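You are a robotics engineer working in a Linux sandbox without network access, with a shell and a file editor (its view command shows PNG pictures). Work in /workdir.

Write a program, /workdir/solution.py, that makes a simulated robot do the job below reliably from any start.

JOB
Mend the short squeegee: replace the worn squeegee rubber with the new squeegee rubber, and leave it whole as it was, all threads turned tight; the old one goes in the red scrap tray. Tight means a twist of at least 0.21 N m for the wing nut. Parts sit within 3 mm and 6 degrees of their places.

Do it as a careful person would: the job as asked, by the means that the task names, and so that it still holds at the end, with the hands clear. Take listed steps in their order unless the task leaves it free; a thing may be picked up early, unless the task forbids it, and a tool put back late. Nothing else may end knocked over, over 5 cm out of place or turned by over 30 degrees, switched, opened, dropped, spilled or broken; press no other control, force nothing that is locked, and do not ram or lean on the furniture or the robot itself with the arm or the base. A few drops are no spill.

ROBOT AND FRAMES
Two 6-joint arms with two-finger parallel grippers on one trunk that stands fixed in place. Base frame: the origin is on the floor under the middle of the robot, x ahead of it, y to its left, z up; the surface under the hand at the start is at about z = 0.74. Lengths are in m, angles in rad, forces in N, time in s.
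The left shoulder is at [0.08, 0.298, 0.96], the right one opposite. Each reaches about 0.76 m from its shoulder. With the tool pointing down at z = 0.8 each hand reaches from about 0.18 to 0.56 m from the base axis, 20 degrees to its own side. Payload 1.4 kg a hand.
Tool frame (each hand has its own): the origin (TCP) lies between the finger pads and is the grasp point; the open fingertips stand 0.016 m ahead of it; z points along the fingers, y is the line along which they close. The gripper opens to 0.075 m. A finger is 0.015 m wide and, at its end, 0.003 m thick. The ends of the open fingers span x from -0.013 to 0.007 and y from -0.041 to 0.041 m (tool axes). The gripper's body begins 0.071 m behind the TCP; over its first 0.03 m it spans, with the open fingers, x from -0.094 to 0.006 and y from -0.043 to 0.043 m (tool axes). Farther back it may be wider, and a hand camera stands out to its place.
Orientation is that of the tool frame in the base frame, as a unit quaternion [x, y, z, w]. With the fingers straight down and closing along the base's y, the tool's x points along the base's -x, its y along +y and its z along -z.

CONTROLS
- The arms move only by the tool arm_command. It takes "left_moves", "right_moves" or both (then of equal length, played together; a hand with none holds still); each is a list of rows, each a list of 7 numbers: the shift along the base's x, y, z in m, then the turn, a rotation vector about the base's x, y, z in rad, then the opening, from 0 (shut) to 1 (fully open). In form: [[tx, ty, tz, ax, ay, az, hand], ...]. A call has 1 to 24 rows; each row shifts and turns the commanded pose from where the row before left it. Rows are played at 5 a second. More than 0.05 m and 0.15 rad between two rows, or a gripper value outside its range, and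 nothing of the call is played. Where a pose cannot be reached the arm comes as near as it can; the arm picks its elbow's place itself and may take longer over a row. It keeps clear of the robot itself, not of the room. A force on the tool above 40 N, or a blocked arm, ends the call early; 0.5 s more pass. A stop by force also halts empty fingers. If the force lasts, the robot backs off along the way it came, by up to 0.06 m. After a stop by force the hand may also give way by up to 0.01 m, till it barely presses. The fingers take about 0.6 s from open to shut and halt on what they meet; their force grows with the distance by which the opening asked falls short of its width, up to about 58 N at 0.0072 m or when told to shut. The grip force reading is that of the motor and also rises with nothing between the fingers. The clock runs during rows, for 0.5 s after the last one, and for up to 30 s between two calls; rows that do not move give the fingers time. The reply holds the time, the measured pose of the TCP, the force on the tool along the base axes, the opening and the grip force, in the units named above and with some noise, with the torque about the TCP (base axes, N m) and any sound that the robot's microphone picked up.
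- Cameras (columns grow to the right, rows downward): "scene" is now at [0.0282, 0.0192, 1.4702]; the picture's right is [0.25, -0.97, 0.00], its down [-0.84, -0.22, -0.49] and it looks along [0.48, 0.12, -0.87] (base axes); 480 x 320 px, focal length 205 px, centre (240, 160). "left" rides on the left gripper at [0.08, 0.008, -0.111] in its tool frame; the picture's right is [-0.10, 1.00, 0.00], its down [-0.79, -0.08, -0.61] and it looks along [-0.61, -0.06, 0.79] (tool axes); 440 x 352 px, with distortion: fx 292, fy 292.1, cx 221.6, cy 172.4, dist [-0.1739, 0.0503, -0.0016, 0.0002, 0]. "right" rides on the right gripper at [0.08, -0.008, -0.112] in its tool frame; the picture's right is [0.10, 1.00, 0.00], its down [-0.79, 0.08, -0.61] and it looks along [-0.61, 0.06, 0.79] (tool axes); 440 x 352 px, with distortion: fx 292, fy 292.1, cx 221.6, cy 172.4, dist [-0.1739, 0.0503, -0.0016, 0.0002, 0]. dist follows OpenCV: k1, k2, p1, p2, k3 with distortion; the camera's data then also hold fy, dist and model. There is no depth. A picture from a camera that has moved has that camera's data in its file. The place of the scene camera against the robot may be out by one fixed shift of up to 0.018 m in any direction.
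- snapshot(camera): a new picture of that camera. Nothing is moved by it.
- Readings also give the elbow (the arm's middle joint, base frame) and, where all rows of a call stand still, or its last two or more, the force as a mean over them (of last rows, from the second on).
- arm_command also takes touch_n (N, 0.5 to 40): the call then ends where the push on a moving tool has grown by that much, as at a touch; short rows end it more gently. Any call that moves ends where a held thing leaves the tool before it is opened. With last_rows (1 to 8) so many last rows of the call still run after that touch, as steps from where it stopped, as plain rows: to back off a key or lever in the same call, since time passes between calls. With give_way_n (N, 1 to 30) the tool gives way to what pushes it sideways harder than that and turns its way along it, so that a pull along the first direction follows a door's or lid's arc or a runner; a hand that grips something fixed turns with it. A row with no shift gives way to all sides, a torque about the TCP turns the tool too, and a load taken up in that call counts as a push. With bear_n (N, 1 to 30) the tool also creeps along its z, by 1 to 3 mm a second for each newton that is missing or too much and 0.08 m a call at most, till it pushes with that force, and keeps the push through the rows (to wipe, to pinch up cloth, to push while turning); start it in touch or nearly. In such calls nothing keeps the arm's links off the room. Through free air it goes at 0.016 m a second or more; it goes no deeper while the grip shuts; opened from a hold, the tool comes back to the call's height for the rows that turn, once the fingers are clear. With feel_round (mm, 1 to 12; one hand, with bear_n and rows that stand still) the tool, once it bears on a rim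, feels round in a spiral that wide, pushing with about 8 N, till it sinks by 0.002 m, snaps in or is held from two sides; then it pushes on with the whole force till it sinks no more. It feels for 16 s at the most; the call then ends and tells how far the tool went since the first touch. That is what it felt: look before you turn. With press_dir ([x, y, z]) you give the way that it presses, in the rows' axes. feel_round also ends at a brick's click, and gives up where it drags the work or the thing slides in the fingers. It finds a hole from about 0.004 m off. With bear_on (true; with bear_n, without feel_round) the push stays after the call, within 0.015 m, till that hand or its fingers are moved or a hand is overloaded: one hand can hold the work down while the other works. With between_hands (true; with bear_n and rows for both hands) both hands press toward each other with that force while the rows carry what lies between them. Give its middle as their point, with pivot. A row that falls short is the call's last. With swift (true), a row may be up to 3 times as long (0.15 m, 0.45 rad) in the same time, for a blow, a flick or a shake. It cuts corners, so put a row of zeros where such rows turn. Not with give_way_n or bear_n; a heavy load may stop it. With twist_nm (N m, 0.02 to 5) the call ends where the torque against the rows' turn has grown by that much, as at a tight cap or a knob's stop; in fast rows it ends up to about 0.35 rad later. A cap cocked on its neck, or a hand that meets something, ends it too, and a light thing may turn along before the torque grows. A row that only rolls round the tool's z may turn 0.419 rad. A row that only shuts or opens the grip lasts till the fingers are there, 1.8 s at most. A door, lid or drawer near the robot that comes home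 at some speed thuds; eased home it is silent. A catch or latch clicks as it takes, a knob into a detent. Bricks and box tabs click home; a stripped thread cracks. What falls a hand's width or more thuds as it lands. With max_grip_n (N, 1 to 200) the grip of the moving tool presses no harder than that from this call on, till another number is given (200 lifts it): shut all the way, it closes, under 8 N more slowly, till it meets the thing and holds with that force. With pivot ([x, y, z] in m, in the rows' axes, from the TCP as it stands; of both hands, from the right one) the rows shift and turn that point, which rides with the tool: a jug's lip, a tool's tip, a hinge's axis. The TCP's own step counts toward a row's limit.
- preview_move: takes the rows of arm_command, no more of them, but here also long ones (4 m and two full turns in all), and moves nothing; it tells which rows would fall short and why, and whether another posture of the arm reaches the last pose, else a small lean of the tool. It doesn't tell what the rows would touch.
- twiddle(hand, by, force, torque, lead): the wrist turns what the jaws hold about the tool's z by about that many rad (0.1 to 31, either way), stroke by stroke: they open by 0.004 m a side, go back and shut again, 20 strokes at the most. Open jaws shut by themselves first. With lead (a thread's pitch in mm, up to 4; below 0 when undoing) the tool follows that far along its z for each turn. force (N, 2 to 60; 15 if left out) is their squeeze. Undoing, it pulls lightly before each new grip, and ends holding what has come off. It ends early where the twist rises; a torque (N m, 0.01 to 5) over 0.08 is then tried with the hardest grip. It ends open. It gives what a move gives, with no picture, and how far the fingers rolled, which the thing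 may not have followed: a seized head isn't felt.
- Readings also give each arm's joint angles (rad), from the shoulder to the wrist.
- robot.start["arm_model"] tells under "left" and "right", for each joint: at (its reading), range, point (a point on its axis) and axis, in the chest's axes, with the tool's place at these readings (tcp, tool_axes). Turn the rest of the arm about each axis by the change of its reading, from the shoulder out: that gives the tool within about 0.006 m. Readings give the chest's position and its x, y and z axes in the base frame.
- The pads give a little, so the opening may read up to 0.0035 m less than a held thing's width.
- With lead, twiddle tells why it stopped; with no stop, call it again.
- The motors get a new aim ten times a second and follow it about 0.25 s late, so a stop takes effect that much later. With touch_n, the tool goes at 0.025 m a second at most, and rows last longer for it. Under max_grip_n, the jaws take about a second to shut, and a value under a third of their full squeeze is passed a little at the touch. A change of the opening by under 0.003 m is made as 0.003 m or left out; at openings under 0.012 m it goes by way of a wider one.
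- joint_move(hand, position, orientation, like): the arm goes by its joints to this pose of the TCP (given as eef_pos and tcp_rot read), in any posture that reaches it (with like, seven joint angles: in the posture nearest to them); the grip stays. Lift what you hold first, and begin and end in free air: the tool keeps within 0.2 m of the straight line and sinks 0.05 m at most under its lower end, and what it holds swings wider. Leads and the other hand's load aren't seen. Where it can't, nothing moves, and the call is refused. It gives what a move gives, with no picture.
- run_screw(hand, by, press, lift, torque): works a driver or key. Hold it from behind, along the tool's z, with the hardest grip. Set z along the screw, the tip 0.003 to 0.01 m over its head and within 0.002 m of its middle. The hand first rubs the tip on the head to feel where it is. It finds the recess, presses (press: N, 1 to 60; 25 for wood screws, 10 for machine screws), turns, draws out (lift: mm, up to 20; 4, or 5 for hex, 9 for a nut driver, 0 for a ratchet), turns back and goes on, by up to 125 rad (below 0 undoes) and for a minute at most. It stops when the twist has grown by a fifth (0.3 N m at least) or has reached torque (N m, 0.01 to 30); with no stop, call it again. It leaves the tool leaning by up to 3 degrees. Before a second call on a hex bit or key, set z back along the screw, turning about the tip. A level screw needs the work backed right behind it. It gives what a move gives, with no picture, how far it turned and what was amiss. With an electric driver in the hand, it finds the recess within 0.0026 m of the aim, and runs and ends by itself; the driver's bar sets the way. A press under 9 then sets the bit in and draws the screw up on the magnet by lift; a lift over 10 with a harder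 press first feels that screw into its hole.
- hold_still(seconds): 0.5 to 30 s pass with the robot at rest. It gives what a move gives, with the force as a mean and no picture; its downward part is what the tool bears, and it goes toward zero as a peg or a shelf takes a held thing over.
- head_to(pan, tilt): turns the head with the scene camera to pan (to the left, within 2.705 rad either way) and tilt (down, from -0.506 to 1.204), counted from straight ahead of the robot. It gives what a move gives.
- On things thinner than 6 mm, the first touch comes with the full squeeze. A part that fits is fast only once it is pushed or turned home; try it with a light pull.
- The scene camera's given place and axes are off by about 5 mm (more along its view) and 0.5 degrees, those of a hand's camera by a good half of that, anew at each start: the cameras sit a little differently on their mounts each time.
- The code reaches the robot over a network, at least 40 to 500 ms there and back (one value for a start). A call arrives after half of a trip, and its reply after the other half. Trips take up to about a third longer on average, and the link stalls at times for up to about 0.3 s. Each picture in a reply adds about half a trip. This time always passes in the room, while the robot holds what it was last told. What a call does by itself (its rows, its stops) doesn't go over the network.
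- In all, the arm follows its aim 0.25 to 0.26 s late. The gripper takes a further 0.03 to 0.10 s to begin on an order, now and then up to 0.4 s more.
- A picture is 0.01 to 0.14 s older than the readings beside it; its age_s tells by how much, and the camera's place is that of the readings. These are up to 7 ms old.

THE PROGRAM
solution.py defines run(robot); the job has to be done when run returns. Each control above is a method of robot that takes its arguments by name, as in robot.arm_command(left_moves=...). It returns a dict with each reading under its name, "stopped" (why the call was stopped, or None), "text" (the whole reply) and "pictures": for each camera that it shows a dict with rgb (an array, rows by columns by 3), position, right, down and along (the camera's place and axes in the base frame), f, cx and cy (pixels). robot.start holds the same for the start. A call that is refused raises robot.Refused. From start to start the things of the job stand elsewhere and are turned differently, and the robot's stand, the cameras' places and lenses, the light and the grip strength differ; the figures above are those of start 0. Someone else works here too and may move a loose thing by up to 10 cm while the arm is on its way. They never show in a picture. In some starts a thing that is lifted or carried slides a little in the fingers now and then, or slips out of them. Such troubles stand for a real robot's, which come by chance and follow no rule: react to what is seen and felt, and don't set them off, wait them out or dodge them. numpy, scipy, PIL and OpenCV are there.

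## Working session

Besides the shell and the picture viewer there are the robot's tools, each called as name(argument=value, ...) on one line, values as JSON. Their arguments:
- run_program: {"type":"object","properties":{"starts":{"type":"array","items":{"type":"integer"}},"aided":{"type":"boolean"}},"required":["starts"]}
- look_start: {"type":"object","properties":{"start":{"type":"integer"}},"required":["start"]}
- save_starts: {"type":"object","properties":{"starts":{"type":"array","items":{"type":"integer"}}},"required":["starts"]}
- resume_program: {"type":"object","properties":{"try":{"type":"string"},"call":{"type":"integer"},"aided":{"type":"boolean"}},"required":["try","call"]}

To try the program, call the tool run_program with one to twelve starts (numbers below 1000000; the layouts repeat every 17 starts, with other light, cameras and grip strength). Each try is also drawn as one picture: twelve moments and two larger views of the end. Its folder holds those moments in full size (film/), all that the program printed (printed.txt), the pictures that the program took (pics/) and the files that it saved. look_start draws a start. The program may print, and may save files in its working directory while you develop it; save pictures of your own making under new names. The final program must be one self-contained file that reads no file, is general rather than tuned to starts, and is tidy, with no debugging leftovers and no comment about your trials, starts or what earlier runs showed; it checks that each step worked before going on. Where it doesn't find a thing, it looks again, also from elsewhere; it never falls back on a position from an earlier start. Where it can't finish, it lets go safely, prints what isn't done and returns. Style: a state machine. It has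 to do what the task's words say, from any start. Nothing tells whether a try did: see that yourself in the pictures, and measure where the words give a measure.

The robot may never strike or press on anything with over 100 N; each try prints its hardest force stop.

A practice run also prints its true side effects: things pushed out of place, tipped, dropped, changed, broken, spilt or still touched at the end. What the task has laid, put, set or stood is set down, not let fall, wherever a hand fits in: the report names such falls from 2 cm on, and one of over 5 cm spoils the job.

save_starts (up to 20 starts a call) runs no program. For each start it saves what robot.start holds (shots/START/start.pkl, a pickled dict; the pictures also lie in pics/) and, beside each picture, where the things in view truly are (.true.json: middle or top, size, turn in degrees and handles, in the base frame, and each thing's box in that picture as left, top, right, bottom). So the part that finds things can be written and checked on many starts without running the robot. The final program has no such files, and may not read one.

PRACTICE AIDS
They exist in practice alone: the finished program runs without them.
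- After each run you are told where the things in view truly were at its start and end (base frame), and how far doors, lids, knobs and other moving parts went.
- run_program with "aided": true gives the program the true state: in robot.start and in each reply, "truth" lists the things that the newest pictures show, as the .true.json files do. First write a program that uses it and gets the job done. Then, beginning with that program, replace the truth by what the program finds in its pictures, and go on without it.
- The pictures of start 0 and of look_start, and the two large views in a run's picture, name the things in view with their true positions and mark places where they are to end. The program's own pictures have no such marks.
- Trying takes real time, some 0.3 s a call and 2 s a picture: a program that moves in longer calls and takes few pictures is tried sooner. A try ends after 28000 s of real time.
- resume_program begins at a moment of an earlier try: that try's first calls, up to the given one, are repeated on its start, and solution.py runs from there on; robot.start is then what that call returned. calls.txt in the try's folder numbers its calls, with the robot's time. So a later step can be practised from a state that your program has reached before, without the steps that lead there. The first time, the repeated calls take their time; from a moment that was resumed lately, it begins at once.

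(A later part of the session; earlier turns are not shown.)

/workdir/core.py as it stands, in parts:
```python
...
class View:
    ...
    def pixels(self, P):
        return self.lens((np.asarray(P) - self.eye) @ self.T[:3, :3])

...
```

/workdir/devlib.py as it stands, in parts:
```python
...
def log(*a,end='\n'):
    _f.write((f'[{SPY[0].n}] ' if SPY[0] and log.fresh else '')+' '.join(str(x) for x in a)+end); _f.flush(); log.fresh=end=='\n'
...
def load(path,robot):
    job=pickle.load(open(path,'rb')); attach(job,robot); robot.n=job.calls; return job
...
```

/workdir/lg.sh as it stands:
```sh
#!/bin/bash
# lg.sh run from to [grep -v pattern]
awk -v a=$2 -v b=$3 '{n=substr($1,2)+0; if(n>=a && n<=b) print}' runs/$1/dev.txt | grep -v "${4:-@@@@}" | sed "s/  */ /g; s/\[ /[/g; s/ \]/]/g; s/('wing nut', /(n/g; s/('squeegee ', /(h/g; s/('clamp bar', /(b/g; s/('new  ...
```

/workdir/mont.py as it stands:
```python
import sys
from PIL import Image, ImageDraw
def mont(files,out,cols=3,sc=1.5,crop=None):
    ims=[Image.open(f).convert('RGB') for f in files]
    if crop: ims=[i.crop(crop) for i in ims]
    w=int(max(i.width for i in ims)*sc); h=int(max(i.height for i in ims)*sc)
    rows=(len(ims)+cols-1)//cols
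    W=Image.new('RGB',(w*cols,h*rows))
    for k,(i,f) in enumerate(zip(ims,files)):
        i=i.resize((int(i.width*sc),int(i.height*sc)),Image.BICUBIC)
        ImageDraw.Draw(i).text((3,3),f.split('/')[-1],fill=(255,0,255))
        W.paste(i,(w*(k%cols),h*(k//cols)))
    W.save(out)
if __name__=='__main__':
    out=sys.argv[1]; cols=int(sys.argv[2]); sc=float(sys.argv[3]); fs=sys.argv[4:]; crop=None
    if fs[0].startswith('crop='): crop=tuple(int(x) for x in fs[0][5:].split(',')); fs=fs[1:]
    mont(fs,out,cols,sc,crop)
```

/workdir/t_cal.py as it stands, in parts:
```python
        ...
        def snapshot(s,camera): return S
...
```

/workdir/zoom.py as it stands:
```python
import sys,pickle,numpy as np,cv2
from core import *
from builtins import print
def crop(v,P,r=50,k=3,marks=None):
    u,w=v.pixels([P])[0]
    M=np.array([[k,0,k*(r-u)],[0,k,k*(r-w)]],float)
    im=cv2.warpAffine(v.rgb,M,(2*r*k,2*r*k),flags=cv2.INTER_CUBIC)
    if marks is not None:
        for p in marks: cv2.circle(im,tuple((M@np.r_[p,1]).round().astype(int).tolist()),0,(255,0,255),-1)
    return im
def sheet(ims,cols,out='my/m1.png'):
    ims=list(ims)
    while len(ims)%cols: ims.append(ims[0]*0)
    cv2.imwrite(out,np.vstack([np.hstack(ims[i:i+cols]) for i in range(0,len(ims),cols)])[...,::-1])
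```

View /workdir/my/m1.png

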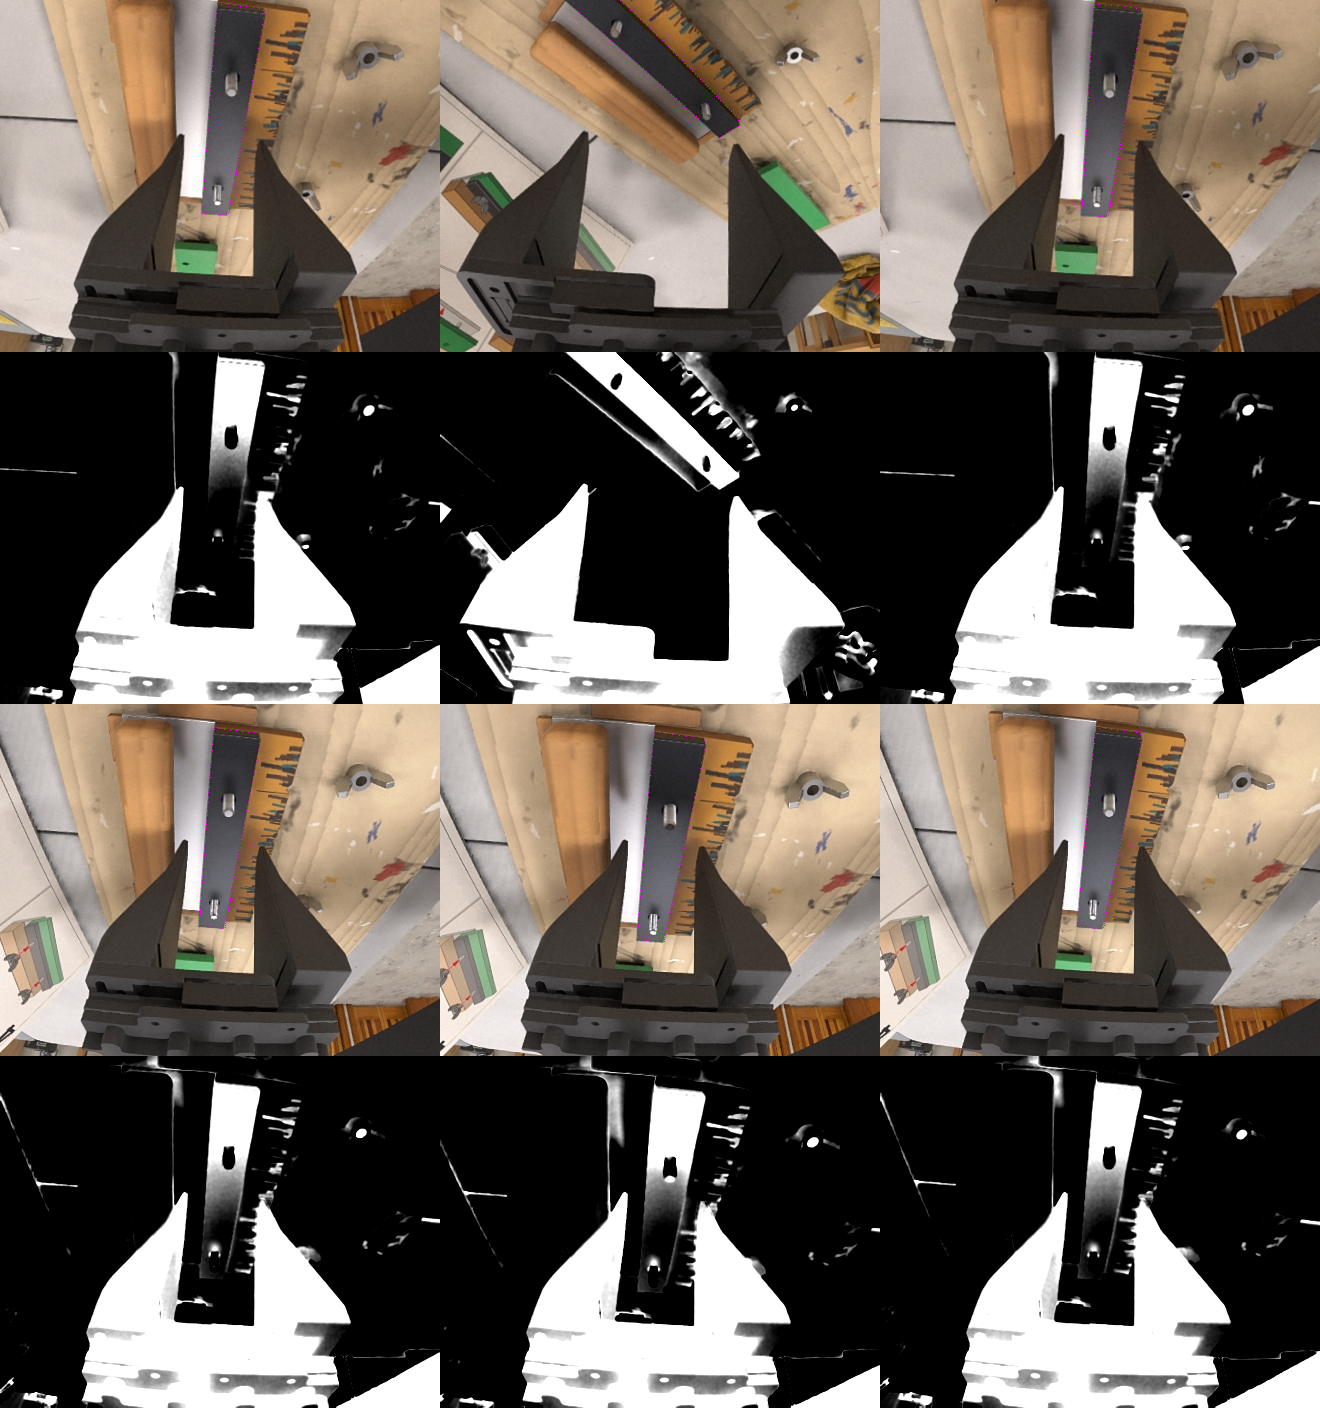

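```bash
cd /workdir && W=260 ./lg.sh 025_start26 365 440; echo; W=260 ./lg.sh 025_start14 360 410
```

```text
[367] look r [-6.78 -30.16 43.15] miss [-4.72 0.16 -7.15 0.41 0.56 0.68] F [-3.6 -2.5 0.1] w 0.0609 [(old[494,61,759],-90,6),(h[530,60,767],-90,0),(t[525,-180,761],-90,0)]
[369] look r [-12.76 -32.59 20.4] miss [1.71 3.11 0.33 0.61 -0.36 0.17] F [0.66 0.11 2.04] w 0.0609 [(old[494,61,759],-90,6),(h[530,60,767],-90,0),(t[525,-180,761],-90,0)]
[371] look r [-11.6 -31.55 8.03] miss [0.66 1.75 0.76 0.54 -0.18 0.15] F [-6.8 -4.62 1.45] w 0.0609 [(old[494,61,759],-90,6),(h[530,60,767],-90,0),(t[525,-180,761],-90,0)]
[373] look r [-9.97 -29.44 8.43] miss [-1. 0.1 0.25 0.08 0.17 0.08] F [-1.56 -1.72 1.97] w 0.0609 [(old[494,61,759],-90,6),(h[530,60,767],-90,0),(t[525,-180,761],-90,0)]
[375] look r [-10.48 -28.94 8.45] miss [-0.49 -0.4 0.23 0. -0.01 -0.05] F [-5.28 -3.39 2.02] w 0.0444 [(old[495,61,760],-90,6),(h[530,60,767],-90,0),(t[525,-180,761],-90,0)]
[384] look r [-52.32 -233.56 50.34] miss [1.21 2.48 -1.33 0.86 -0.74 0.47] F [3.7 0.3 -1.7] w 0.0444 [(old[454,-143,801],-91,2),(t[525,-180,761],-90,0),(h[529,60,767],-90,0)]
[384] follow worn rubber [0. 0. -0.3 0.2 -0. 0.] 0.69 0.70
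[387] look r [22.54 -271.64 54.8] miss [-3.66 0.56 -5.45 0.4 0.45 0.38] F [-5.1 -0.6 -0.3] w 0.0444 [(old[528,-180,806],-91,3),(t[525,-180,761],-90,0),(h[529,60,767],-90,0)]
[387] follow worn rubber [-0. 0. 0. 0. -0. -0.] 0.64 0.65
[387] tray [19.2 -244. 0.] 1.145915590261773
[390] look r [19.94 -273.68 36.75] miss [-0.31 0.6 -5.43 0.5 0. 0.46] F [-1.7 0.2 1.8] w 0.0444 [(old[525,-183,788],-89,2),(t[525,-180,761],-90,0),(h[529,60,767],-90,0)]
[390] follow worn rubber [-0. 0. 0.1 0.1 0. 0.] 0.63 0.64
[398] look r [19.48 -273.01 18.24] miss [-0.44 1.75 1.18 -0.65 0.31 0.13] F [4.2 0.4 -2.6] w 0.0553 [(old[525,-182,757],-89,0),(t[525,-180,761],-90,0),(h[529,60,767],-90,0)]
[398] old False [0.25 6.71 0.42 -0.26 -0.26 -0.51]
[398] === STATE fit_new -1 clock 762.4 pics 56 real 947
[402] look l [1.13 -1.82 71.87] miss [-1.13 1.82 -1.87 0.41 -0.76 0.92] F [-7. 4.3 0.2] w 0.0745 [(new[520,295,761],-90,0),(h[529,60,767],-90,0)]
[404] look l [8.97 -2.67 73.21] miss [-8.97 2.67 -3.21 -0.51 0.48 -0.68] F [-2.3 1.2 0.1] w 0.0745 [(new[520,295,761],-90,0),(h[529,60,767],-90,0)]
[404] studs (-1,1): [-0.11 0.] -0.13 fit 0.37
[407] look l [19.41 255.26 43.25] miss [-4.78 -0.88 -5.28 -0.75 -0.4 -0.48] F [-0.8 0.1 2.7] w 0.0605 [(new[520,295,761],-90,0),(h[529,60,767],-90,0)]
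[409] look l [16.65 254.27 25.48] miss [-1.9 0.93 -1.48 -0.36 -0.08 -0.36] F [-0.06 -0.09 1.98] w 0.0605 [(new[520,295,761],-90,0),(h[529,60,767],-90,0)]
[411] look l [14.6 255.71 11.42] miss [0.09 -0.42 0.24 0.05 -0.12 -0.17] F [-0.42 -0.49 1.86] w 0.0605 [(new[520,295,761],-90,0),(h[529,60,767],-90,0)]
[413] look l [15.02 255.86 10.14] miss [-0.33 -0.57 1.52 0.02 0.06 0.01] F [-0.39 -0.2 1.21] w 0.044 [(new[520,295,762],-90,0),(h[529,60,767],-90,0)]
[422] look l [-49.01 16.84 52.78] miss [-2.65 2.31 -3.64 0.22 -0.06 0.51] F [-6.7 4.2 0.2] w 0.044 [(new[456,58,801],-91,3),(h[529,60,767],-90,0)]
[422] follow new rubber [-0. 0.2 -2.8 2.9 -0. -0.] 0.70 0.70
[426] look l [-9.05 16.34 50.91] miss [-2.61 2.71 0.09 -0.95 -0.7 -0.19] F [3.64 -2. 0.06] w 0.044 [(new[496,57,800],-90,2),(h[529,60,767],-90,0)]
[426] follow new rubber [0. 0. 0.2 0.2 0. -0.] 0.72 0.72
[426] over studs [2.62 -2.58 46.62 1.14 0.76 0.19] [3.64 -2. 0.06]
[428] look l [-13.27 20.45 44.8] miss [1.62 -1.41 2.96 -0.71 -0.69 -0.22] F [8.44 -4.47 -1.66] w 0.044 [(new[492,61,794],-90,1),(h[529,60,767],-90,0)]
[428] follow new rubber [-0. -0. -0. -0.1 -0. 0.] 0.73 0.73
[428] over studs [-1.6 1.5 40.64 0.6 0.76 0.22] [8.44 -4.47 -1.66]
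[430] look l [-11.33 19.51 44.1] miss [-0.33 -0.47 0.21 -0.39 -0.23 -0.18] F [6.31 -2.95 -1.41] w 0.044 [(new[494,61,793],-90,1),(h[529,60,767],-90,0)]
[430] follow new rubber [0. 0. 0. 0.1 0. -0.] 0.74 0.74
[430] over studs [0.37 0.53 40.13 0.45 0.29 0.18] [6.31 -2.95 -1.41]
[432] look l [-11.04 19.25 42.22] miss [-0.62 -0.21 -0.96 -0.32 -0.05 -0.16] F [6.76 -3.27 -0.88] w 0.044 [(new[494,60,792],-90,1),(h[529,60,767],-90,0)]
[432] follow new rubber [0. 0. 0. 0.1 0. -0.] 0.74 0.74
[432] over studs [0.66 0.27 38.36 0.38 0.11 0.16] [6.76 -3.27 -0.88]
[437] short of seat 0.02156715511090489 [0.97 -0.84 0.79]
[437] fit the new rubber: the new rubber sticks on the studs

[360] look r [-12.13 -19.95 8.64] miss [-0.27 1.6 -0.15 0.38 -0. -0.2] F [-4.71 -3.4 1.74] w 0.0611 [(old[443,-40,759],-90,2),(h[479,-40,767],-90,0),(t[475,-280,761],-90,0)]
[362] look r [-12. -19.43 8.68] miss [-0.4 1.08 -0.19 0.45 -0.18 -0.18] F [-5.72 -4.62 1.87] w 0.0442 [(old[443,-40,759],-90,2),(h[479,-40,767],-90,0),(t[475,-280,761],-90,0)]
[371] look r [-52.22 -224.53 53.48] miss [1.37 4.01 -3.71 0.63 -0.06 -0.07] F [3.7 0.9 -2.3] w 0.0442 [(old[403,-244,804],-89,2),(t[475,-280,761],-90,0),(h[479,-40,767],-90,0)]
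[371] follow worn rubber [0. 0. -0.4 0.5 0. 0.] 0.70 0.70
[373] look r [21.88 -262.15 56.29] miss [-2.73 1.61 -5.97 0.12 0.63 -0.4] F [-7.1 0.8 -0.8] w 0.0442 [(old[477,-281,807],-89,3),(t[475,-280,761],-90,0),(h[479,-40,767],-90,0)]
[373] follow worn rubber [-0. -0. 0.1 -0.1 -0. -0.] 0.67 0.67
[373] tray [19.1 -244. 0.] 1.145915590261773
[376] look r [21.71 -265.24 38.49] miss [-2.32 1.71 -6.35 0.25 0.57 -0.45] F [-0.4 0.2 1.3] w 0.0442 [(old[476,-284,789],-88,3),(t[475,-280,761],-90,0),(h[479,-40,767],-90,0)]
[376] follow worn rubber [0. 0. -0. 0.1 0. 0.] 0.68 0.68
[384] look r [19.27 -266.66 19.91] miss [-0.33 2.54 -0.68 0.14 -0.2 0.38] F [0.6 0.9 -3.3] w 0.0553 [(old[474,-284,757],-89,0),(t[475,-280,761],-90,0),(h[479,-40,767],-90,0)]
[384] old False [0.12 -1.28 1.64 -1.16 0.48 -0.25]
[384] === STATE fit_new -1 clock 675.3 pics 55 real 858
[388] look l [-0.06 -0.09 67.83] miss [0.06 0.09 2.17 0.58 0.17 0.58] F [-7.7 6.7 -0.8] w 0.0749 [(new[470,195,761],-90,0),(h[479,-40,767],-90,0)]
[390] look l [1.27 3.31 62.87] miss [-1.27 -3.31 7.13 -0.61 -0.01 -0.64] F [7.6 -8.6 0.1] w 0.0749 [(new[470,195,761],-90,0),(h[479,-40,767],-90,0)]
[390] studs (-1,1): [-0.26 0.16] -0.05 fit 0.37
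[393] look l [16.7 254.86 38.44] miss [-2.15 -0.6 -0.32 -0.32 0.07 0.07] F [-0.1 -1.2 2.1] w 0.0608 [(new[470,195,761],-90,0),(h[479,-40,767],-90,0)]
[395] look l [15.11 254.9 22.44] miss [-0.44 0.01 1.04 -0.17 0.13 0.11] F [-0.14 -0.19 2.12] w 0.0608 [(new[470,195,761],-90,0),(h[479,-40,767],-90,0)]
[397] look l [15.92 255.4 11.52] miss [-1.25 -0.48 -0.08 -0.08 0.09 0.01] F [-0.44 0.08 2.36] w 0.0608 [(new[470,195,761],-90,0),(h[479,-40,767],-90,0)]
[399] look l [15.52 255.38 11.36] miss [-0.85 -0.45 0.08 -0.05 -0.1 -0.03] F [-3.81 0.6 2.83] w 0.0441 [(new[470,195,762],-90,0),(h[479,-40,767],-90,0)]
[407] look l [-50.98 19.38 50.71] miss [-0.8 -0.34 -0.36 0.42 -0.04 0.73] F [-6.4 6.2 -0.5] w 0.0441 [(new[404,-40,801],-91,0),(h[479,-40,767],-90,0)]
[407] follow new rubber [-0. -0. -0.2 -0.4 0. -0.] 0.73 0.74
```

```bash
cd /workdir && W=260 ./lg.sh 025_start14 411 500 "follow"; echo; grep -h "short of seat" runs/025_start*/dev.txt | cut -c1-80 | awk '{printf "%s %.1f %s %s %s %s\n",$1,$5*1000,$6,$7,$8,$9}' | column -c 200; sed -n '480,500p' runs/025_start26/calls.txt | cut -c1-200
```

```text
[411] look l [-13.89 19.95 50.86] miss [2.11 -0.94 -0.14 -0.15 -0.7 -0.17] F [-2.43 2.23 0.16] w 0.0441 [(new[441,-39,801],-90,1),(h[479,-40,767],-90,0)]
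[411] over studs [-2.09 0.99 47. 0.2 0.6 0.17] [-2.43 2.23 0.16]
[413] look l [-12.37 18.88 47.71] miss [0.59 0.13 -0.05 0.05 -0.34 -0.1] F [-3.14 2.15 -0.28] w 0.0441 [(new[443,-40,798],-90,0),(h[479,-40,767],-90,0)]
[413] over studs [-0.58 -0.12 43.95 -0.09 0.24 0.1] [-3.14 2.15 -0.28]
[415] look l [-11.5 20.3 43.] miss [-0.28 -1.28 1.24 -0.21 0.08 -0.09] F [1.76 -1.31 0.51] w 0.0441 [(new[444,-39,793],-90,1),(h[479,-40,767],-90,0)]
[415] over studs [0.33 1.31 39.24 0.16 -0.18 0.09] [1.76 -1.31 0.51]
[417] look l [-11.05 20.05 41.16] miss [-0.72 -1.03 0.08 -0.06 0.21 -0.] F [1.05 -0.94 0.45] w 0.0441 [(new[444,-39,791],-90,1),(h[479,-40,767],-90,0)]
[417] over studs [0.74 1.06 37.59 0.31 -0.31 0.] [1.05 -0.94 0.45]
[426] short of seat 0.009370082411486184 [3.63 -3.77 9.06]
[426] fit the new rubber: the new rubber sticks on the studs
[431] === STATE fit_new -1 clock 744.6 pics 66 real 931
[433] look l [-52.36 23.2 46.28] miss [0.58 -4.16 4.25 -0.44 -0.89 0.58] F [3.6 -4.1 -2.4] w 0.0441 [(new[403,-36,796],-91,1),(h[479,-40,767],-90,0)]
[438] look l [-12.64 20.5 51.51] miss [0.86 -1.49 -0.85 -0.43 -0.26 -0.07] F [1.55 -1.46 1.02] w 0.0439 [(new[443,-38,800],-90,3),(h[479,-40,767],-90,0)]
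[438] over studs [-0.85 1.81 46.21 2.94 0.16 0.06] [1.55 -1.46 1.02]
[440] look l [-12.73 21.19 43.26] miss [0.95 -2.23 5.06 -1.28 -0.36 -0.] F [5.93 -5.35 -1.83] w 0.0439 [(new[442,-38,792],-90,1),(h[479,-40,767],-90,0)]
[440] over studs [-0.97 2.34 38.51 1.33 0.24 -0.] [5.93 -5.35 -1.83]
[442] look l [-12.04 19.78 44.6] miss [0.26 -0.83 0.17 -0.43 -0.14 0.03] F [1. -1.19 -2.43] w 0.0439 [(new[443,-39,793],-90,0),(h[479,-40,767],-90,0)]
[442] over studs [-0.27 0.84 40.05 0.33 0.03 -0.03] [1. -1.19 -2.43]
[444] look l [-12. 18.52 42.19] miss [0.23 0.44 -0.26 0.13 -0.21 0.14] F [-0.07 -0.25 -1.17] w 0.0439 [(new[443,-40,791],-90,0),(h[479,-40,767],-90,0)]
[444] over studs [-0.28 -0.48 37.88 -0.13 0.1 -0.14] [-0.07 -0.25 -1.17]
[447] short of seat 0.027839309285457324 [-5.87 4.12 0.11]
[447] fit the new rubber: the new rubber sticks on the studs
[450] === STATE fit_new -1 clock 766.9 pics 71 real 957
[452] look l [-52.42 20.79 45.9] miss [0.65 -1.79 5.43 -0.68 -0.82 0.64] F [5.3 -5.5 -1.6] w 0.0439 [(new[403,-38,795],-91,1),(h[479,-40,767],-90,0)]
[457] look l [-12.11 20.97 52.27] miss [0.34 -2.01 -0.91 -0.58 -0.05 -0.35] F [1.19 -1.13 1.04] w 0.0439 [(new[443,-38,801],-90,1),(h[479,-40,767],-90,0)]
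[457] over studs [-0.22 2.13 47.76 0.64 -0.07 0.35] [1.19 -1.13 1.04]
[459] look l [-11.17 19.9 49.54] miss [-0.61 -0.94 -1.23 -0.55 -0.07 0.2] F [-6.03 4.58 -0.12] w 0.0439 [(new[444,-39,798],-90,1),(h[479,-40,767],-90,0)]
[459] over studs [0.55 0.94 45.06 0.55 -0.05 -0.2] [-6.03 4.58 -0.12]
[461] look l [-14.48 22.36 41.36] miss [2.71 -3.4 3.46 -0.69 -0.4 0.22] F [5.74 -4.51 0.74] w 0.0439 [(new[441,-37,790],-90,1),(h[479,-40,767],-90,0)]
[461] over studs [-2.8 3.39 36.74 0.46 0.28 -0.22] [5.74 -4.51 0.74]
[463] look l [-8.49 17.12 44.82] miss [-3.29 1.85 -2.91 0.46 0.55 0.21] F [-6.76 5.3 -0.21] w 0.0439 [(new[447,-42,794],-90,1),(h[479,-40,767],-90,0)]
[463] over studs [3.27 -1.92 40.69 -0.46 -0.66 -0.21] [-6.76 5.3 -0.21]
[472] short of seat 0.009558218051334805 [3.96 -3.22 9.27]
[472] fit the new rubber: the new rubber sticks on the studs
[477] === STATE fit_new -1 clock 800.5 pics 76 real 999
[479] look l [-52.73 21.27 46.17] miss [0.96 -2.27 5.24 -0.26 -0.84 0.76] F [7.3 -5.2 -1.7] w 0.0439 [(new[403,-38,795],-91,1),(h[479,-40,767],-90,0)]
[484] look l [-12.81 20.54 53.93] miss [1.03 -1.58 -2.39 -0.67 0.07 -0.08] F [-0.32 0.13 1.21] w 0.0439 [(new[442,-38,802],-90,1),(h[479,-40,767],-90,0)]
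[484] over studs [-0.99 1.66 49.27 0.79 -0.18 0.08] [-0.32 0.13 1.21]
[486] look l [-12.07 18.79 48.51] miss [0.29 0.16 -0.06 -0.27 -0.16 0.] F [-2.45 1.48 0.59] w 0.0439 [(new[443,-40,797],-90,0),(h[479,-40,767],-90,0)]
[486] over studs [-0.29 -0.14 43.97 0.27 0.05 -0.] [-2.45 1.48 0.59]
[488] look l [-14.36 21.63 41.51] miss [2.58 -2.67 3.43 -0.48 -0.65 0.14] F [4.88 -3.94 0.82] w 0.0439 [(new[441,-37,790],-90,1),(h[479,-40,767],-90,0)]
[488] over studs [-2.67 2.68 36.78 0.42 0.54 -0.14] [4.88 -3.94 0.82]
[490] look l [-9.41 17.32 44.2] miss [-2.37 1.64 -2.21 0.32 0.12 0.12] F [-7.12 5.43 -0.22] w 0.0439 [(new[446,-42,793],-90,0),(h[479,-40,767],-90,0)]
[490] over studs [2.35 -1.69 39.88 -0.37 -0.24 -0.12] [-7.12 5.43 -0.22]
[499] short of seat 0.009361777463087598 [-0.54 1.18 6.34]
[499] fit the new rubber: the new rubber sticks on the studs

480 885.1 s arm_command
481 886.8 s arm_command
482 888.5 s arm_command
483 888.9 s snapshot
484 891.0 s arm_command
485 892.3 s arm_command
486 893.9 s arm_command
487 894.3 s snapshot
488 896.1 s arm_command
489 896.5 s snapshot
490 898.3 s arm_command
491 898.7 s snapshot
492 900.5 s arm_command
493 900.8 s snapshot
494 902.8 s arm_command
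495 904.3 s arm_command
496 905.8 s arm_command
497 907.5 s arm_command
498 909.1 s arm_command
499 910.8 s arm_command
500 912.5 s arm_commandbash: column: command not found
```

```bash
cd /workdir && for r in runs/025_start*; do echo $r; grep -h "short of seat" $r/dev.txt | tr -d '[]' | awk '{printf "  %s:%.1f(F%.0f)",$1,$5*1000,$8}'; echo; done; W=260 ./lg.sh 025_start26 441 530 "follow\|look"
```

```text
runs/025_start1
  424:1.6(F6)  471:0.8(F2)  509:1.2(F5)  684:1.4(F5)
runs/025_start10

runs/025_start11

runs/025_start12
  423:1.8(F8)  467:1.3(F2)  505:1.6(F6)  684:1.3(F3)
runs/025_start14
  426:9.4(F9)  447:27.8(F0)  472:9.6(F9)  499:9.4(F6)  542:1.2(F7)  612:15.7(F1)  638:1.6(F2)  678:1.2(F8)  850:1.1(F5)
runs/025_start2
  448:1.8(F5)  501:1.6(F5)  540:1.3(F5)  715:1.4(F7)
runs/025_start26
  437:21.6(F1)  458:21.1(F1)  478:24.0(F0)  496:27.2(F-0)  516:21.4(F2)  555:9.5(F7)  595:10.0(F7)  616:27.1(F0)
runs/025_start4
  441:1.6(F7)  487:1.4(F7)  543:1.2(F5)  723:1.3(F8)
runs/025_start6
  420:9.2(F10)  449:10.1(F6)  479:1.3(F4)  525:1.3(F2)  563:1.1(F-2)
runs/025_start7
  429:1.8(F3)  475:0.8(F4)  514:0.9(F9)  710:1.2(F2)
runs/025_start8
  442:1.5(F4)  491:1.4(F4)  530:1.1(F8)  709:1.4(F10)
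runs/025_start9
  489:22.0(F1)  513:12.3(F1)  555:1.8(F3)
[441] === STATE fit_new -1 clock 832.7 pics 67 real 1015
[447] over studs [2.81 -5.02 50.32 0.27 0.7 -0.03] [-0.99 -0.13 1.43]
[449] over studs [-2.19 0.52 37.5 0.65 1.4 0.07] [8.21 -4.47 -1.54]
[451] over studs [-1.84 1.26 39.62 0.06 0.29 0.01] [4.6 -2.95 -2.14]
[453] over studs [2.44 -0.67 42.93 -0.22 -0.4 0.01] [-7.18 3.27 -0.62]
[458] short of seat 0.021116958185929166 [-0.37 0.31 1.33]
[458] fit the new rubber: the new rubber sticks on the studs
[462] === STATE fit_new -1 clock 861.3 pics 72 real 1049
[468] over studs [3.6 -5.25 49.41 0.32 0.75 0.19] [-3.84 1.5 0.46]
[470] over studs [-2.91 0.72 38.22 0.64 1.14 0.15] [8.61 -4.61 -1.93]
[472] over studs [-0.1 1.53 38.97 0.21 0.32 0.08] [7.01 -3.94 -1.77]
[474] over studs [0.55 1.13 39.47 0.23 0.23 0.1] [-2.11 0.86 -2.05]
[478] short of seat 0.024040023189541716 [-5.8 2.5 0.42]
[478] fit the new rubber: the new rubber sticks on the studs
[481] === STATE fit_new -1 clock 886.8 pics 77 real 1079
[487] over studs [2.41 -4.43 48.43 0.23 0.75 0.13] [-5.72 2.71 -0.37]
[489] over studs [-2.85 -0.2 39.16 0.49 1.2 0.17] [8.25 -3.94 -1.54]
[491] over studs [-0.95 -0.83 39.63 0.39 0.77 0.01] [4.78 -3.01 -2.18]
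[493] over studs [0.11 -0.34 37.73 0.09 0.16 -0.05] [8.52 -4.35 -1.68]
[496] short of seat 0.02723897999538409 [-2.84 1.55 -0.41]
[496] fit the new rubber: the new rubber sticks on the studs
[499] === STATE fit_new -1 clock 910.8 pics 82 real 1107
[505] over studs [2.77 -3.7 48.85 0.58 0.78 0.3] [-0.01 0.21 1.2]
[507] over studs [-1.39 0.97 38.63 0.75 0.99 0.23] [8.51 -4.68 -1.77]
[509] over studs [-0.05 1.1 40.03 0.27 0.18 0.12] [5.63 -3.28 -2.11]
[511] over studs [1.36 0.5 40.23 0.12 -0.13 0.14] [0.56 -0.71 -0.88]
[516] short of seat 0.021411861463701734 [-0.63 -0.24 1.55]
[516] fit the new rubber: the new rubber sticks on the studs
[520] === STATE fit_new -1 clock 939.4 pics 87 real 1137
[526] over studs [1.88 -4.43 49.24 0.52 0.93 0.04] [-3.51 1.21 0.32]
[528] over studs [-1.75 0.97 38.59 0.51 0.75 0.2] [8.26 -4.55 -1.84]
[530] over studs [0.83 1.34 39.37 0.44 0.25 0.13] [5.47 -3.1 -1.62]
```

```bash
cd /workdir && cat > solution.py <<'E'
import sys; sys.path.insert(0,'/workdir')
from devlib import *
def run(robot):
    r=robot.snapshot(camera='left'); log(r['truth']); 
    r=robot.snapshot(camera='scene'); log(r['truth']); log(r['text'])
E
sed -n '420,430p' runs/025_start14/calls.txt
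```

```text
420 728.8 s arm_command
421 730.1 s arm_command
422 731.4 s arm_command
423 732.9 s arm_command
424 734.2 s arm_command
425 735.5 s arm_command
426 736.9 s arm_command
427 738.5 s arm_command
428 740.0 s arm_command
429 741.5 s arm_command
430 743.1 s arm_command
```

resume_program(try="025_start14", call=426, aided=true)

```text
start 14: the program ran to its end; ended at 738 s after 2 calls; force stops 0; side effects: squeegee rubber is still touched; picture: runs/026_start14/film.png
truly, at the start (base frame, m): new squeegee rubber middle [0.469, 0.195, 0.761], turned -90.0 degrees; clamp bar middle [0.455, -0.04, 0.768], turned -90.0 degrees; wing nut middle [0.455, 0.005, 0.781], turned -90.0 degrees; wing nut middle [0.455, -0.085, 0.781], turned -90.0 degrees; worn squeegee rubber middle [0.444, -0.04, 0.759], turned -90.0 degrees; squeegee work board middle [0.425, -0.04, 0.748], turned -90.0 degrees; squeegee holder middle [0.479, -0.04, 0.767], turned -90.0 degrees; red scrap tray middle [0.475, -0.28, 0.761], turned -90.0 degrees
truly, at the end (base frame, m): new squeegee rubber middle [0.444, -0.041, 0.768], turned -90.0 degrees; clamp bar middle [0.327, -0.041, 0.753], turned -90.0 degrees; wing nut middle [0.379, 0.02, 0.758], turned -41.0 degrees; wing nut middle [0.38, -0.101, 0.758], turned 29.0 degrees; worn squeegee rubber middle [0.474, -0.284, 0.757], turned -89.0 degrees; red scrap tray top [0.475, -0.28, 0.753], turned -90.0 degrees; squeegee work board middle [0.425, -0.04, 0.748], turned -90.0 degrees; squeegee holder middle [0.479, -0.04, 0.767], turned -90.0 degrees; red scrap tray middle [0.475, -0.28, 0.761], turned -90.0 degrees; squeegee leaflet middle [0.75, 0.045, 0.873], turned -100.0 degrees
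```

```bash
cd /workdir && cat runs/026_start14/dev.txt | cut -c1-2500; ls runs/026_start14/pics | tail -4; python mont.py my/m1.png 2 2 $(ls runs/026_start14/pics/*_left.png | tail -1) $(ls runs/026_start14/film/* | tail -1)
```

```text
[{'name': 'new squeegee rubber', 'centre': [0.444, -0.041, 0.768], 'size': [0.16, 0.045, 0.009], 'yaw': -90.0, 'tilt': 0, 'foot_top_z': [0.764, 0.773]}, {'name': 'clamp bar', 'centre': [0.327, -0.041, 0.753], 'size': [0.16, 0.022, 0.008], 'yaw': -90.0, 'tilt': 0, 'foot_top_z': [0.749, 0.757]}, {'name': 'wing nut', 'centre': [0.379, 0.02, 0.758], 'size': [0.032, 0.013, 0.019], 'yaw': -41.0, 'tilt': 0, 'foot_top_z': [0.749, 0.768]}, {'name': 'wing nut', 'centre': [0.38, -0.101, 0.758], 'size': [0.032, 0.013, 0.019], 'yaw': 29.0, 'tilt': 0, 'foot_top_z': [0.749, 0.768]}, {'name': 'worn squeegee rubber', 'centre': [0.474, -0.284, 0.757], 'size': [0.16, 0.045, 0.009], 'yaw': -89.0, 'tilt': 0, 'foot_top_z': [0.753, 0.762]}, {'name': 'squeegee work board', 'centre': [0.425, -0.04, 0.748], 'size': [0.72, 0.27, 0.017], 'yaw': -90.0, 'tilt': 0, 'foot_top_z': [0.74, 0.757]}, {'name': 'squeegee holder', 'centre': [0.479, -0.04, 0.767], 'size': [0.16, 0.07, 0.036], 'yaw': -90.0, 'tilt': 0, 'foot_top_z': [0.749, 0.785]}, {'name': 'red scrap tray', 'centre': [0.475, -0.28, 0.761], 'size': [0.2, 0.09, 0.024], 'yaw': -90.0, 'tilt': 0, 'foot_top_z': [0.749, 0.773]}, {'name': 'squeegee leaflet', 'centre': [0.75, 0.045, 0.873], 'size': [0.42, 0.193, 0.265], 'yaw': -100.0, 'tilt': 0, 'foot_top_z': [0.74, 1.005]}]
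[{'name': 'new squeegee rubber', 'centre': [0.444, -0.041, 0.768], 'size': [0.16, 0.045, 0.009], 'yaw': -90.0, 'tilt': 0, 'foot_top_z': [0.764, 0.773]}, {'name': 'clamp bar', 'centre': [0.327, -0.041, 0.753], 'size': [0.16, 0.022, 0.008], 'yaw': -90.0, 'tilt': 0, 'foot_top_z': [0.749, 0.757]}, {'name': 'wing nut', 'centre': [0.379, 0.02, 0.758], 'size': [0.032, 0.013, 0.019], 'yaw': -41.0, 'tilt': 0, 'foot_top_z': [0.749, 0.768]}, {'name': 'wing nut', 'centre': [0.38, -0.101, 0.758], 'size': [0.032, 0.013, 0.019], 'yaw': 29.0, 'tilt': 0, 'foot_top_z': [0.749, 0.768]}, {'name': 'worn squeegee rubber', 'centre': [0.474, -0.284, 0.757], 'size': [0.16, 0.045, 0.009], 'yaw': -89.0, 'tilt': 0, 'foot_top_z': [0.753, 0.762]}, {'name': 'red scrap tray', 'top': [0.475, -0.28, 0.753], 'size': [0.192, 0.082], 'yaw': -90.0}, {'name': 'squeegee work board', 'centre': [0.425, -0.04, 0.748], 'size': [0.72, 0.27, 0.017], 'yaw': -90.0, 'tilt': 0, 'foot_top_z': [0.74, 0.757]}, {'name': 'squeegee holder', 'centre': [0.479, -0.04, 0.767], 'size': [0.16, 0.07, 0.036], 'yaw': -90.0, 'tilt': 0, 'foot_top_z': [0.749, 0.785]}, {'name': 'red scrap tray', 'centre': [0.475, -0.28, 0.761], 'size': [0.2, 0.09, 0.024], 'yaw': -90.0, 'tilt': 0, 'foot_top_z': [0.749, 0.773]}, {'name': 'squeegee leaflet', 'centre': [0.75, 0.045, 0.873], 'size': [0.42, 0.193, 0.265], 'yaw': -100.0, 'tilt': 0, 'foot_top_z': [0.74, 1.005]}]
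taken
478_left.json
478_left.png
479_scene.json
479_scene.png
```

View /workdir/my/m1.png

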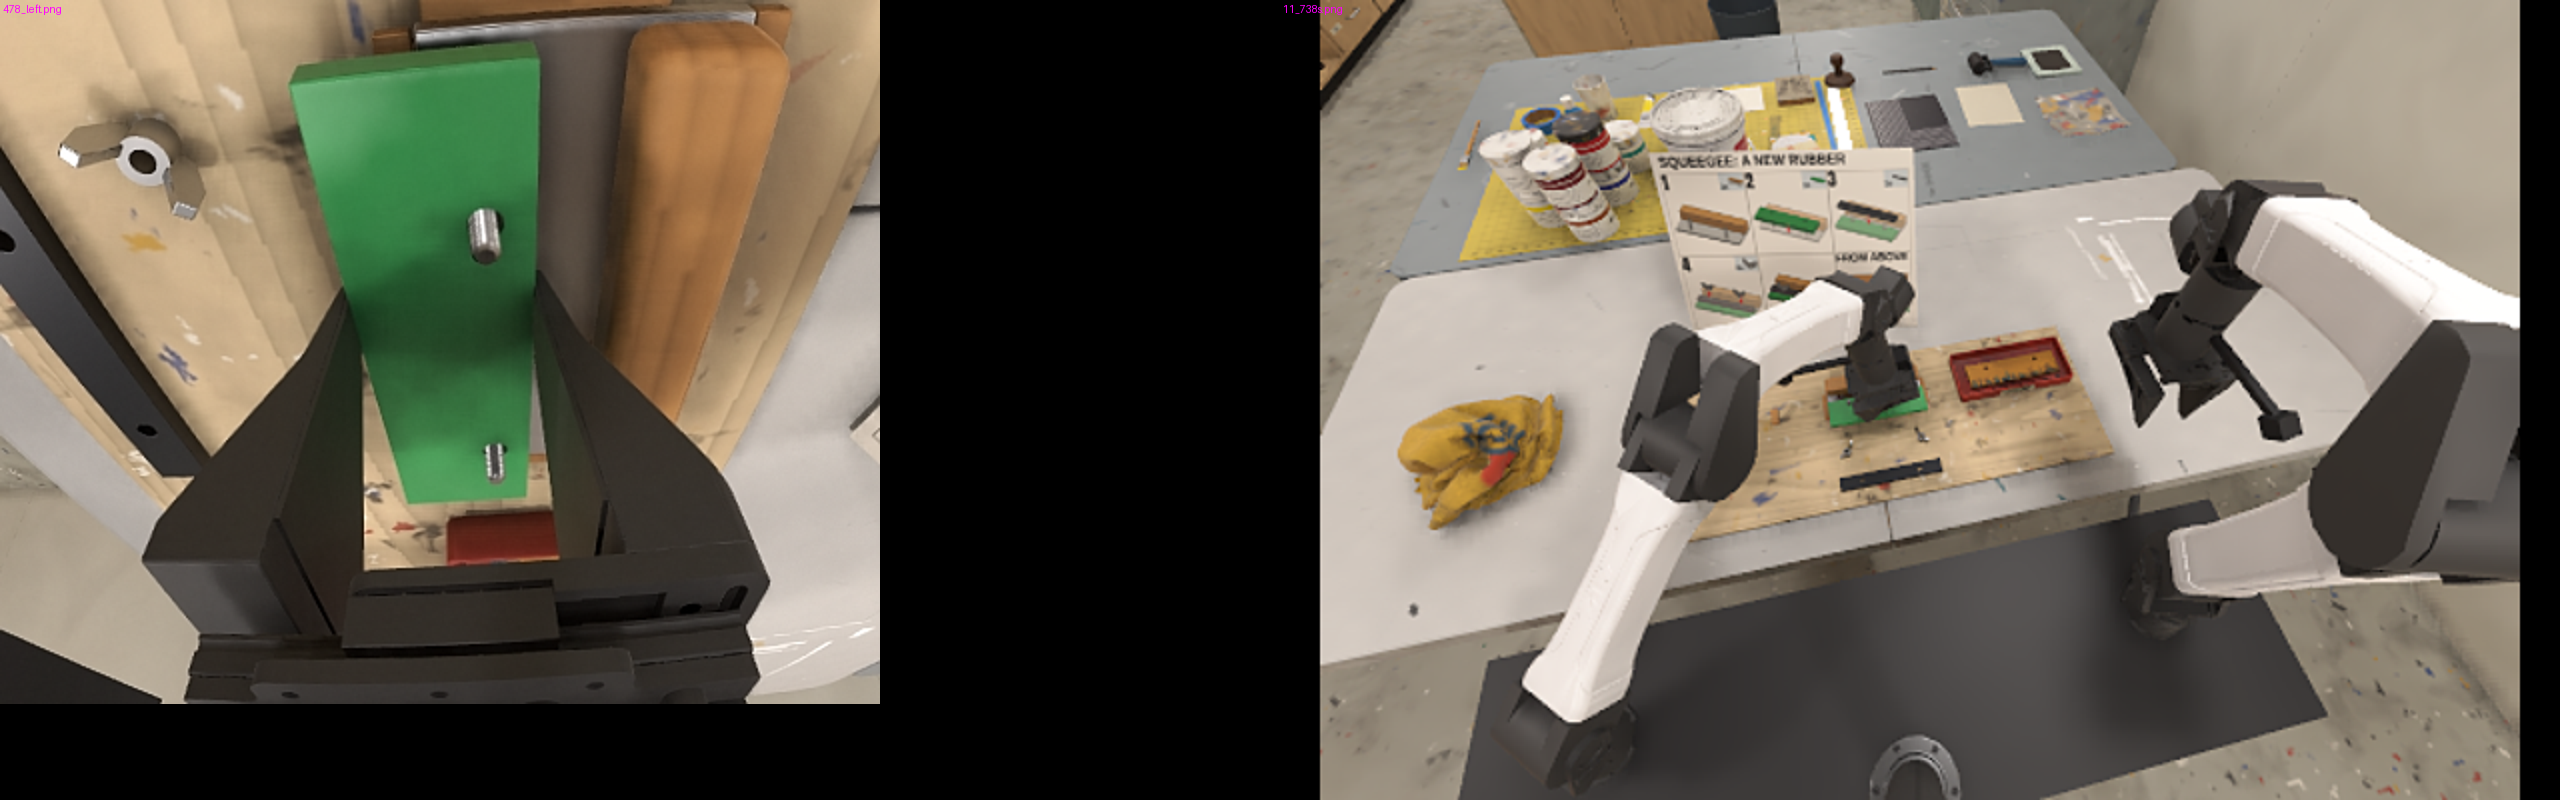

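```bash
cd /workdir && cat > t_st.py <<'E'
import sys,os,pickle
sys.path.insert(0,'/workdir'); os.chdir('/workdir/my')
from devlib import *
from builtins import print
import cv2
from zoom import crop
V=pickle.load(open(f'/workdir/runs/025_start14/views.pkl','rb'))
ims=[]
for n,st,side,v in V:
    if n in (388,390):
        for s in (1,-1):
            ims.append(crop(v,(0,s*0.045,0.02),45,5,v.pixels([(0,s*0.045,z) for z in (0.006,0.015,0.023,0.036)])))
            ims.append(crop(v,(0,s*0.08,0.01),45,5,v.pixels([(x,s*0.08,z) for z in (0.006,0.015) for x in (-0.011,0.011)])))
cv2.imwrite('m1.png',np.vstack([np.hstack(ims[:4]),np.hstack(ims[4:])])[...,::-1])
E
python t_st.py
```

```text
(no output)
```

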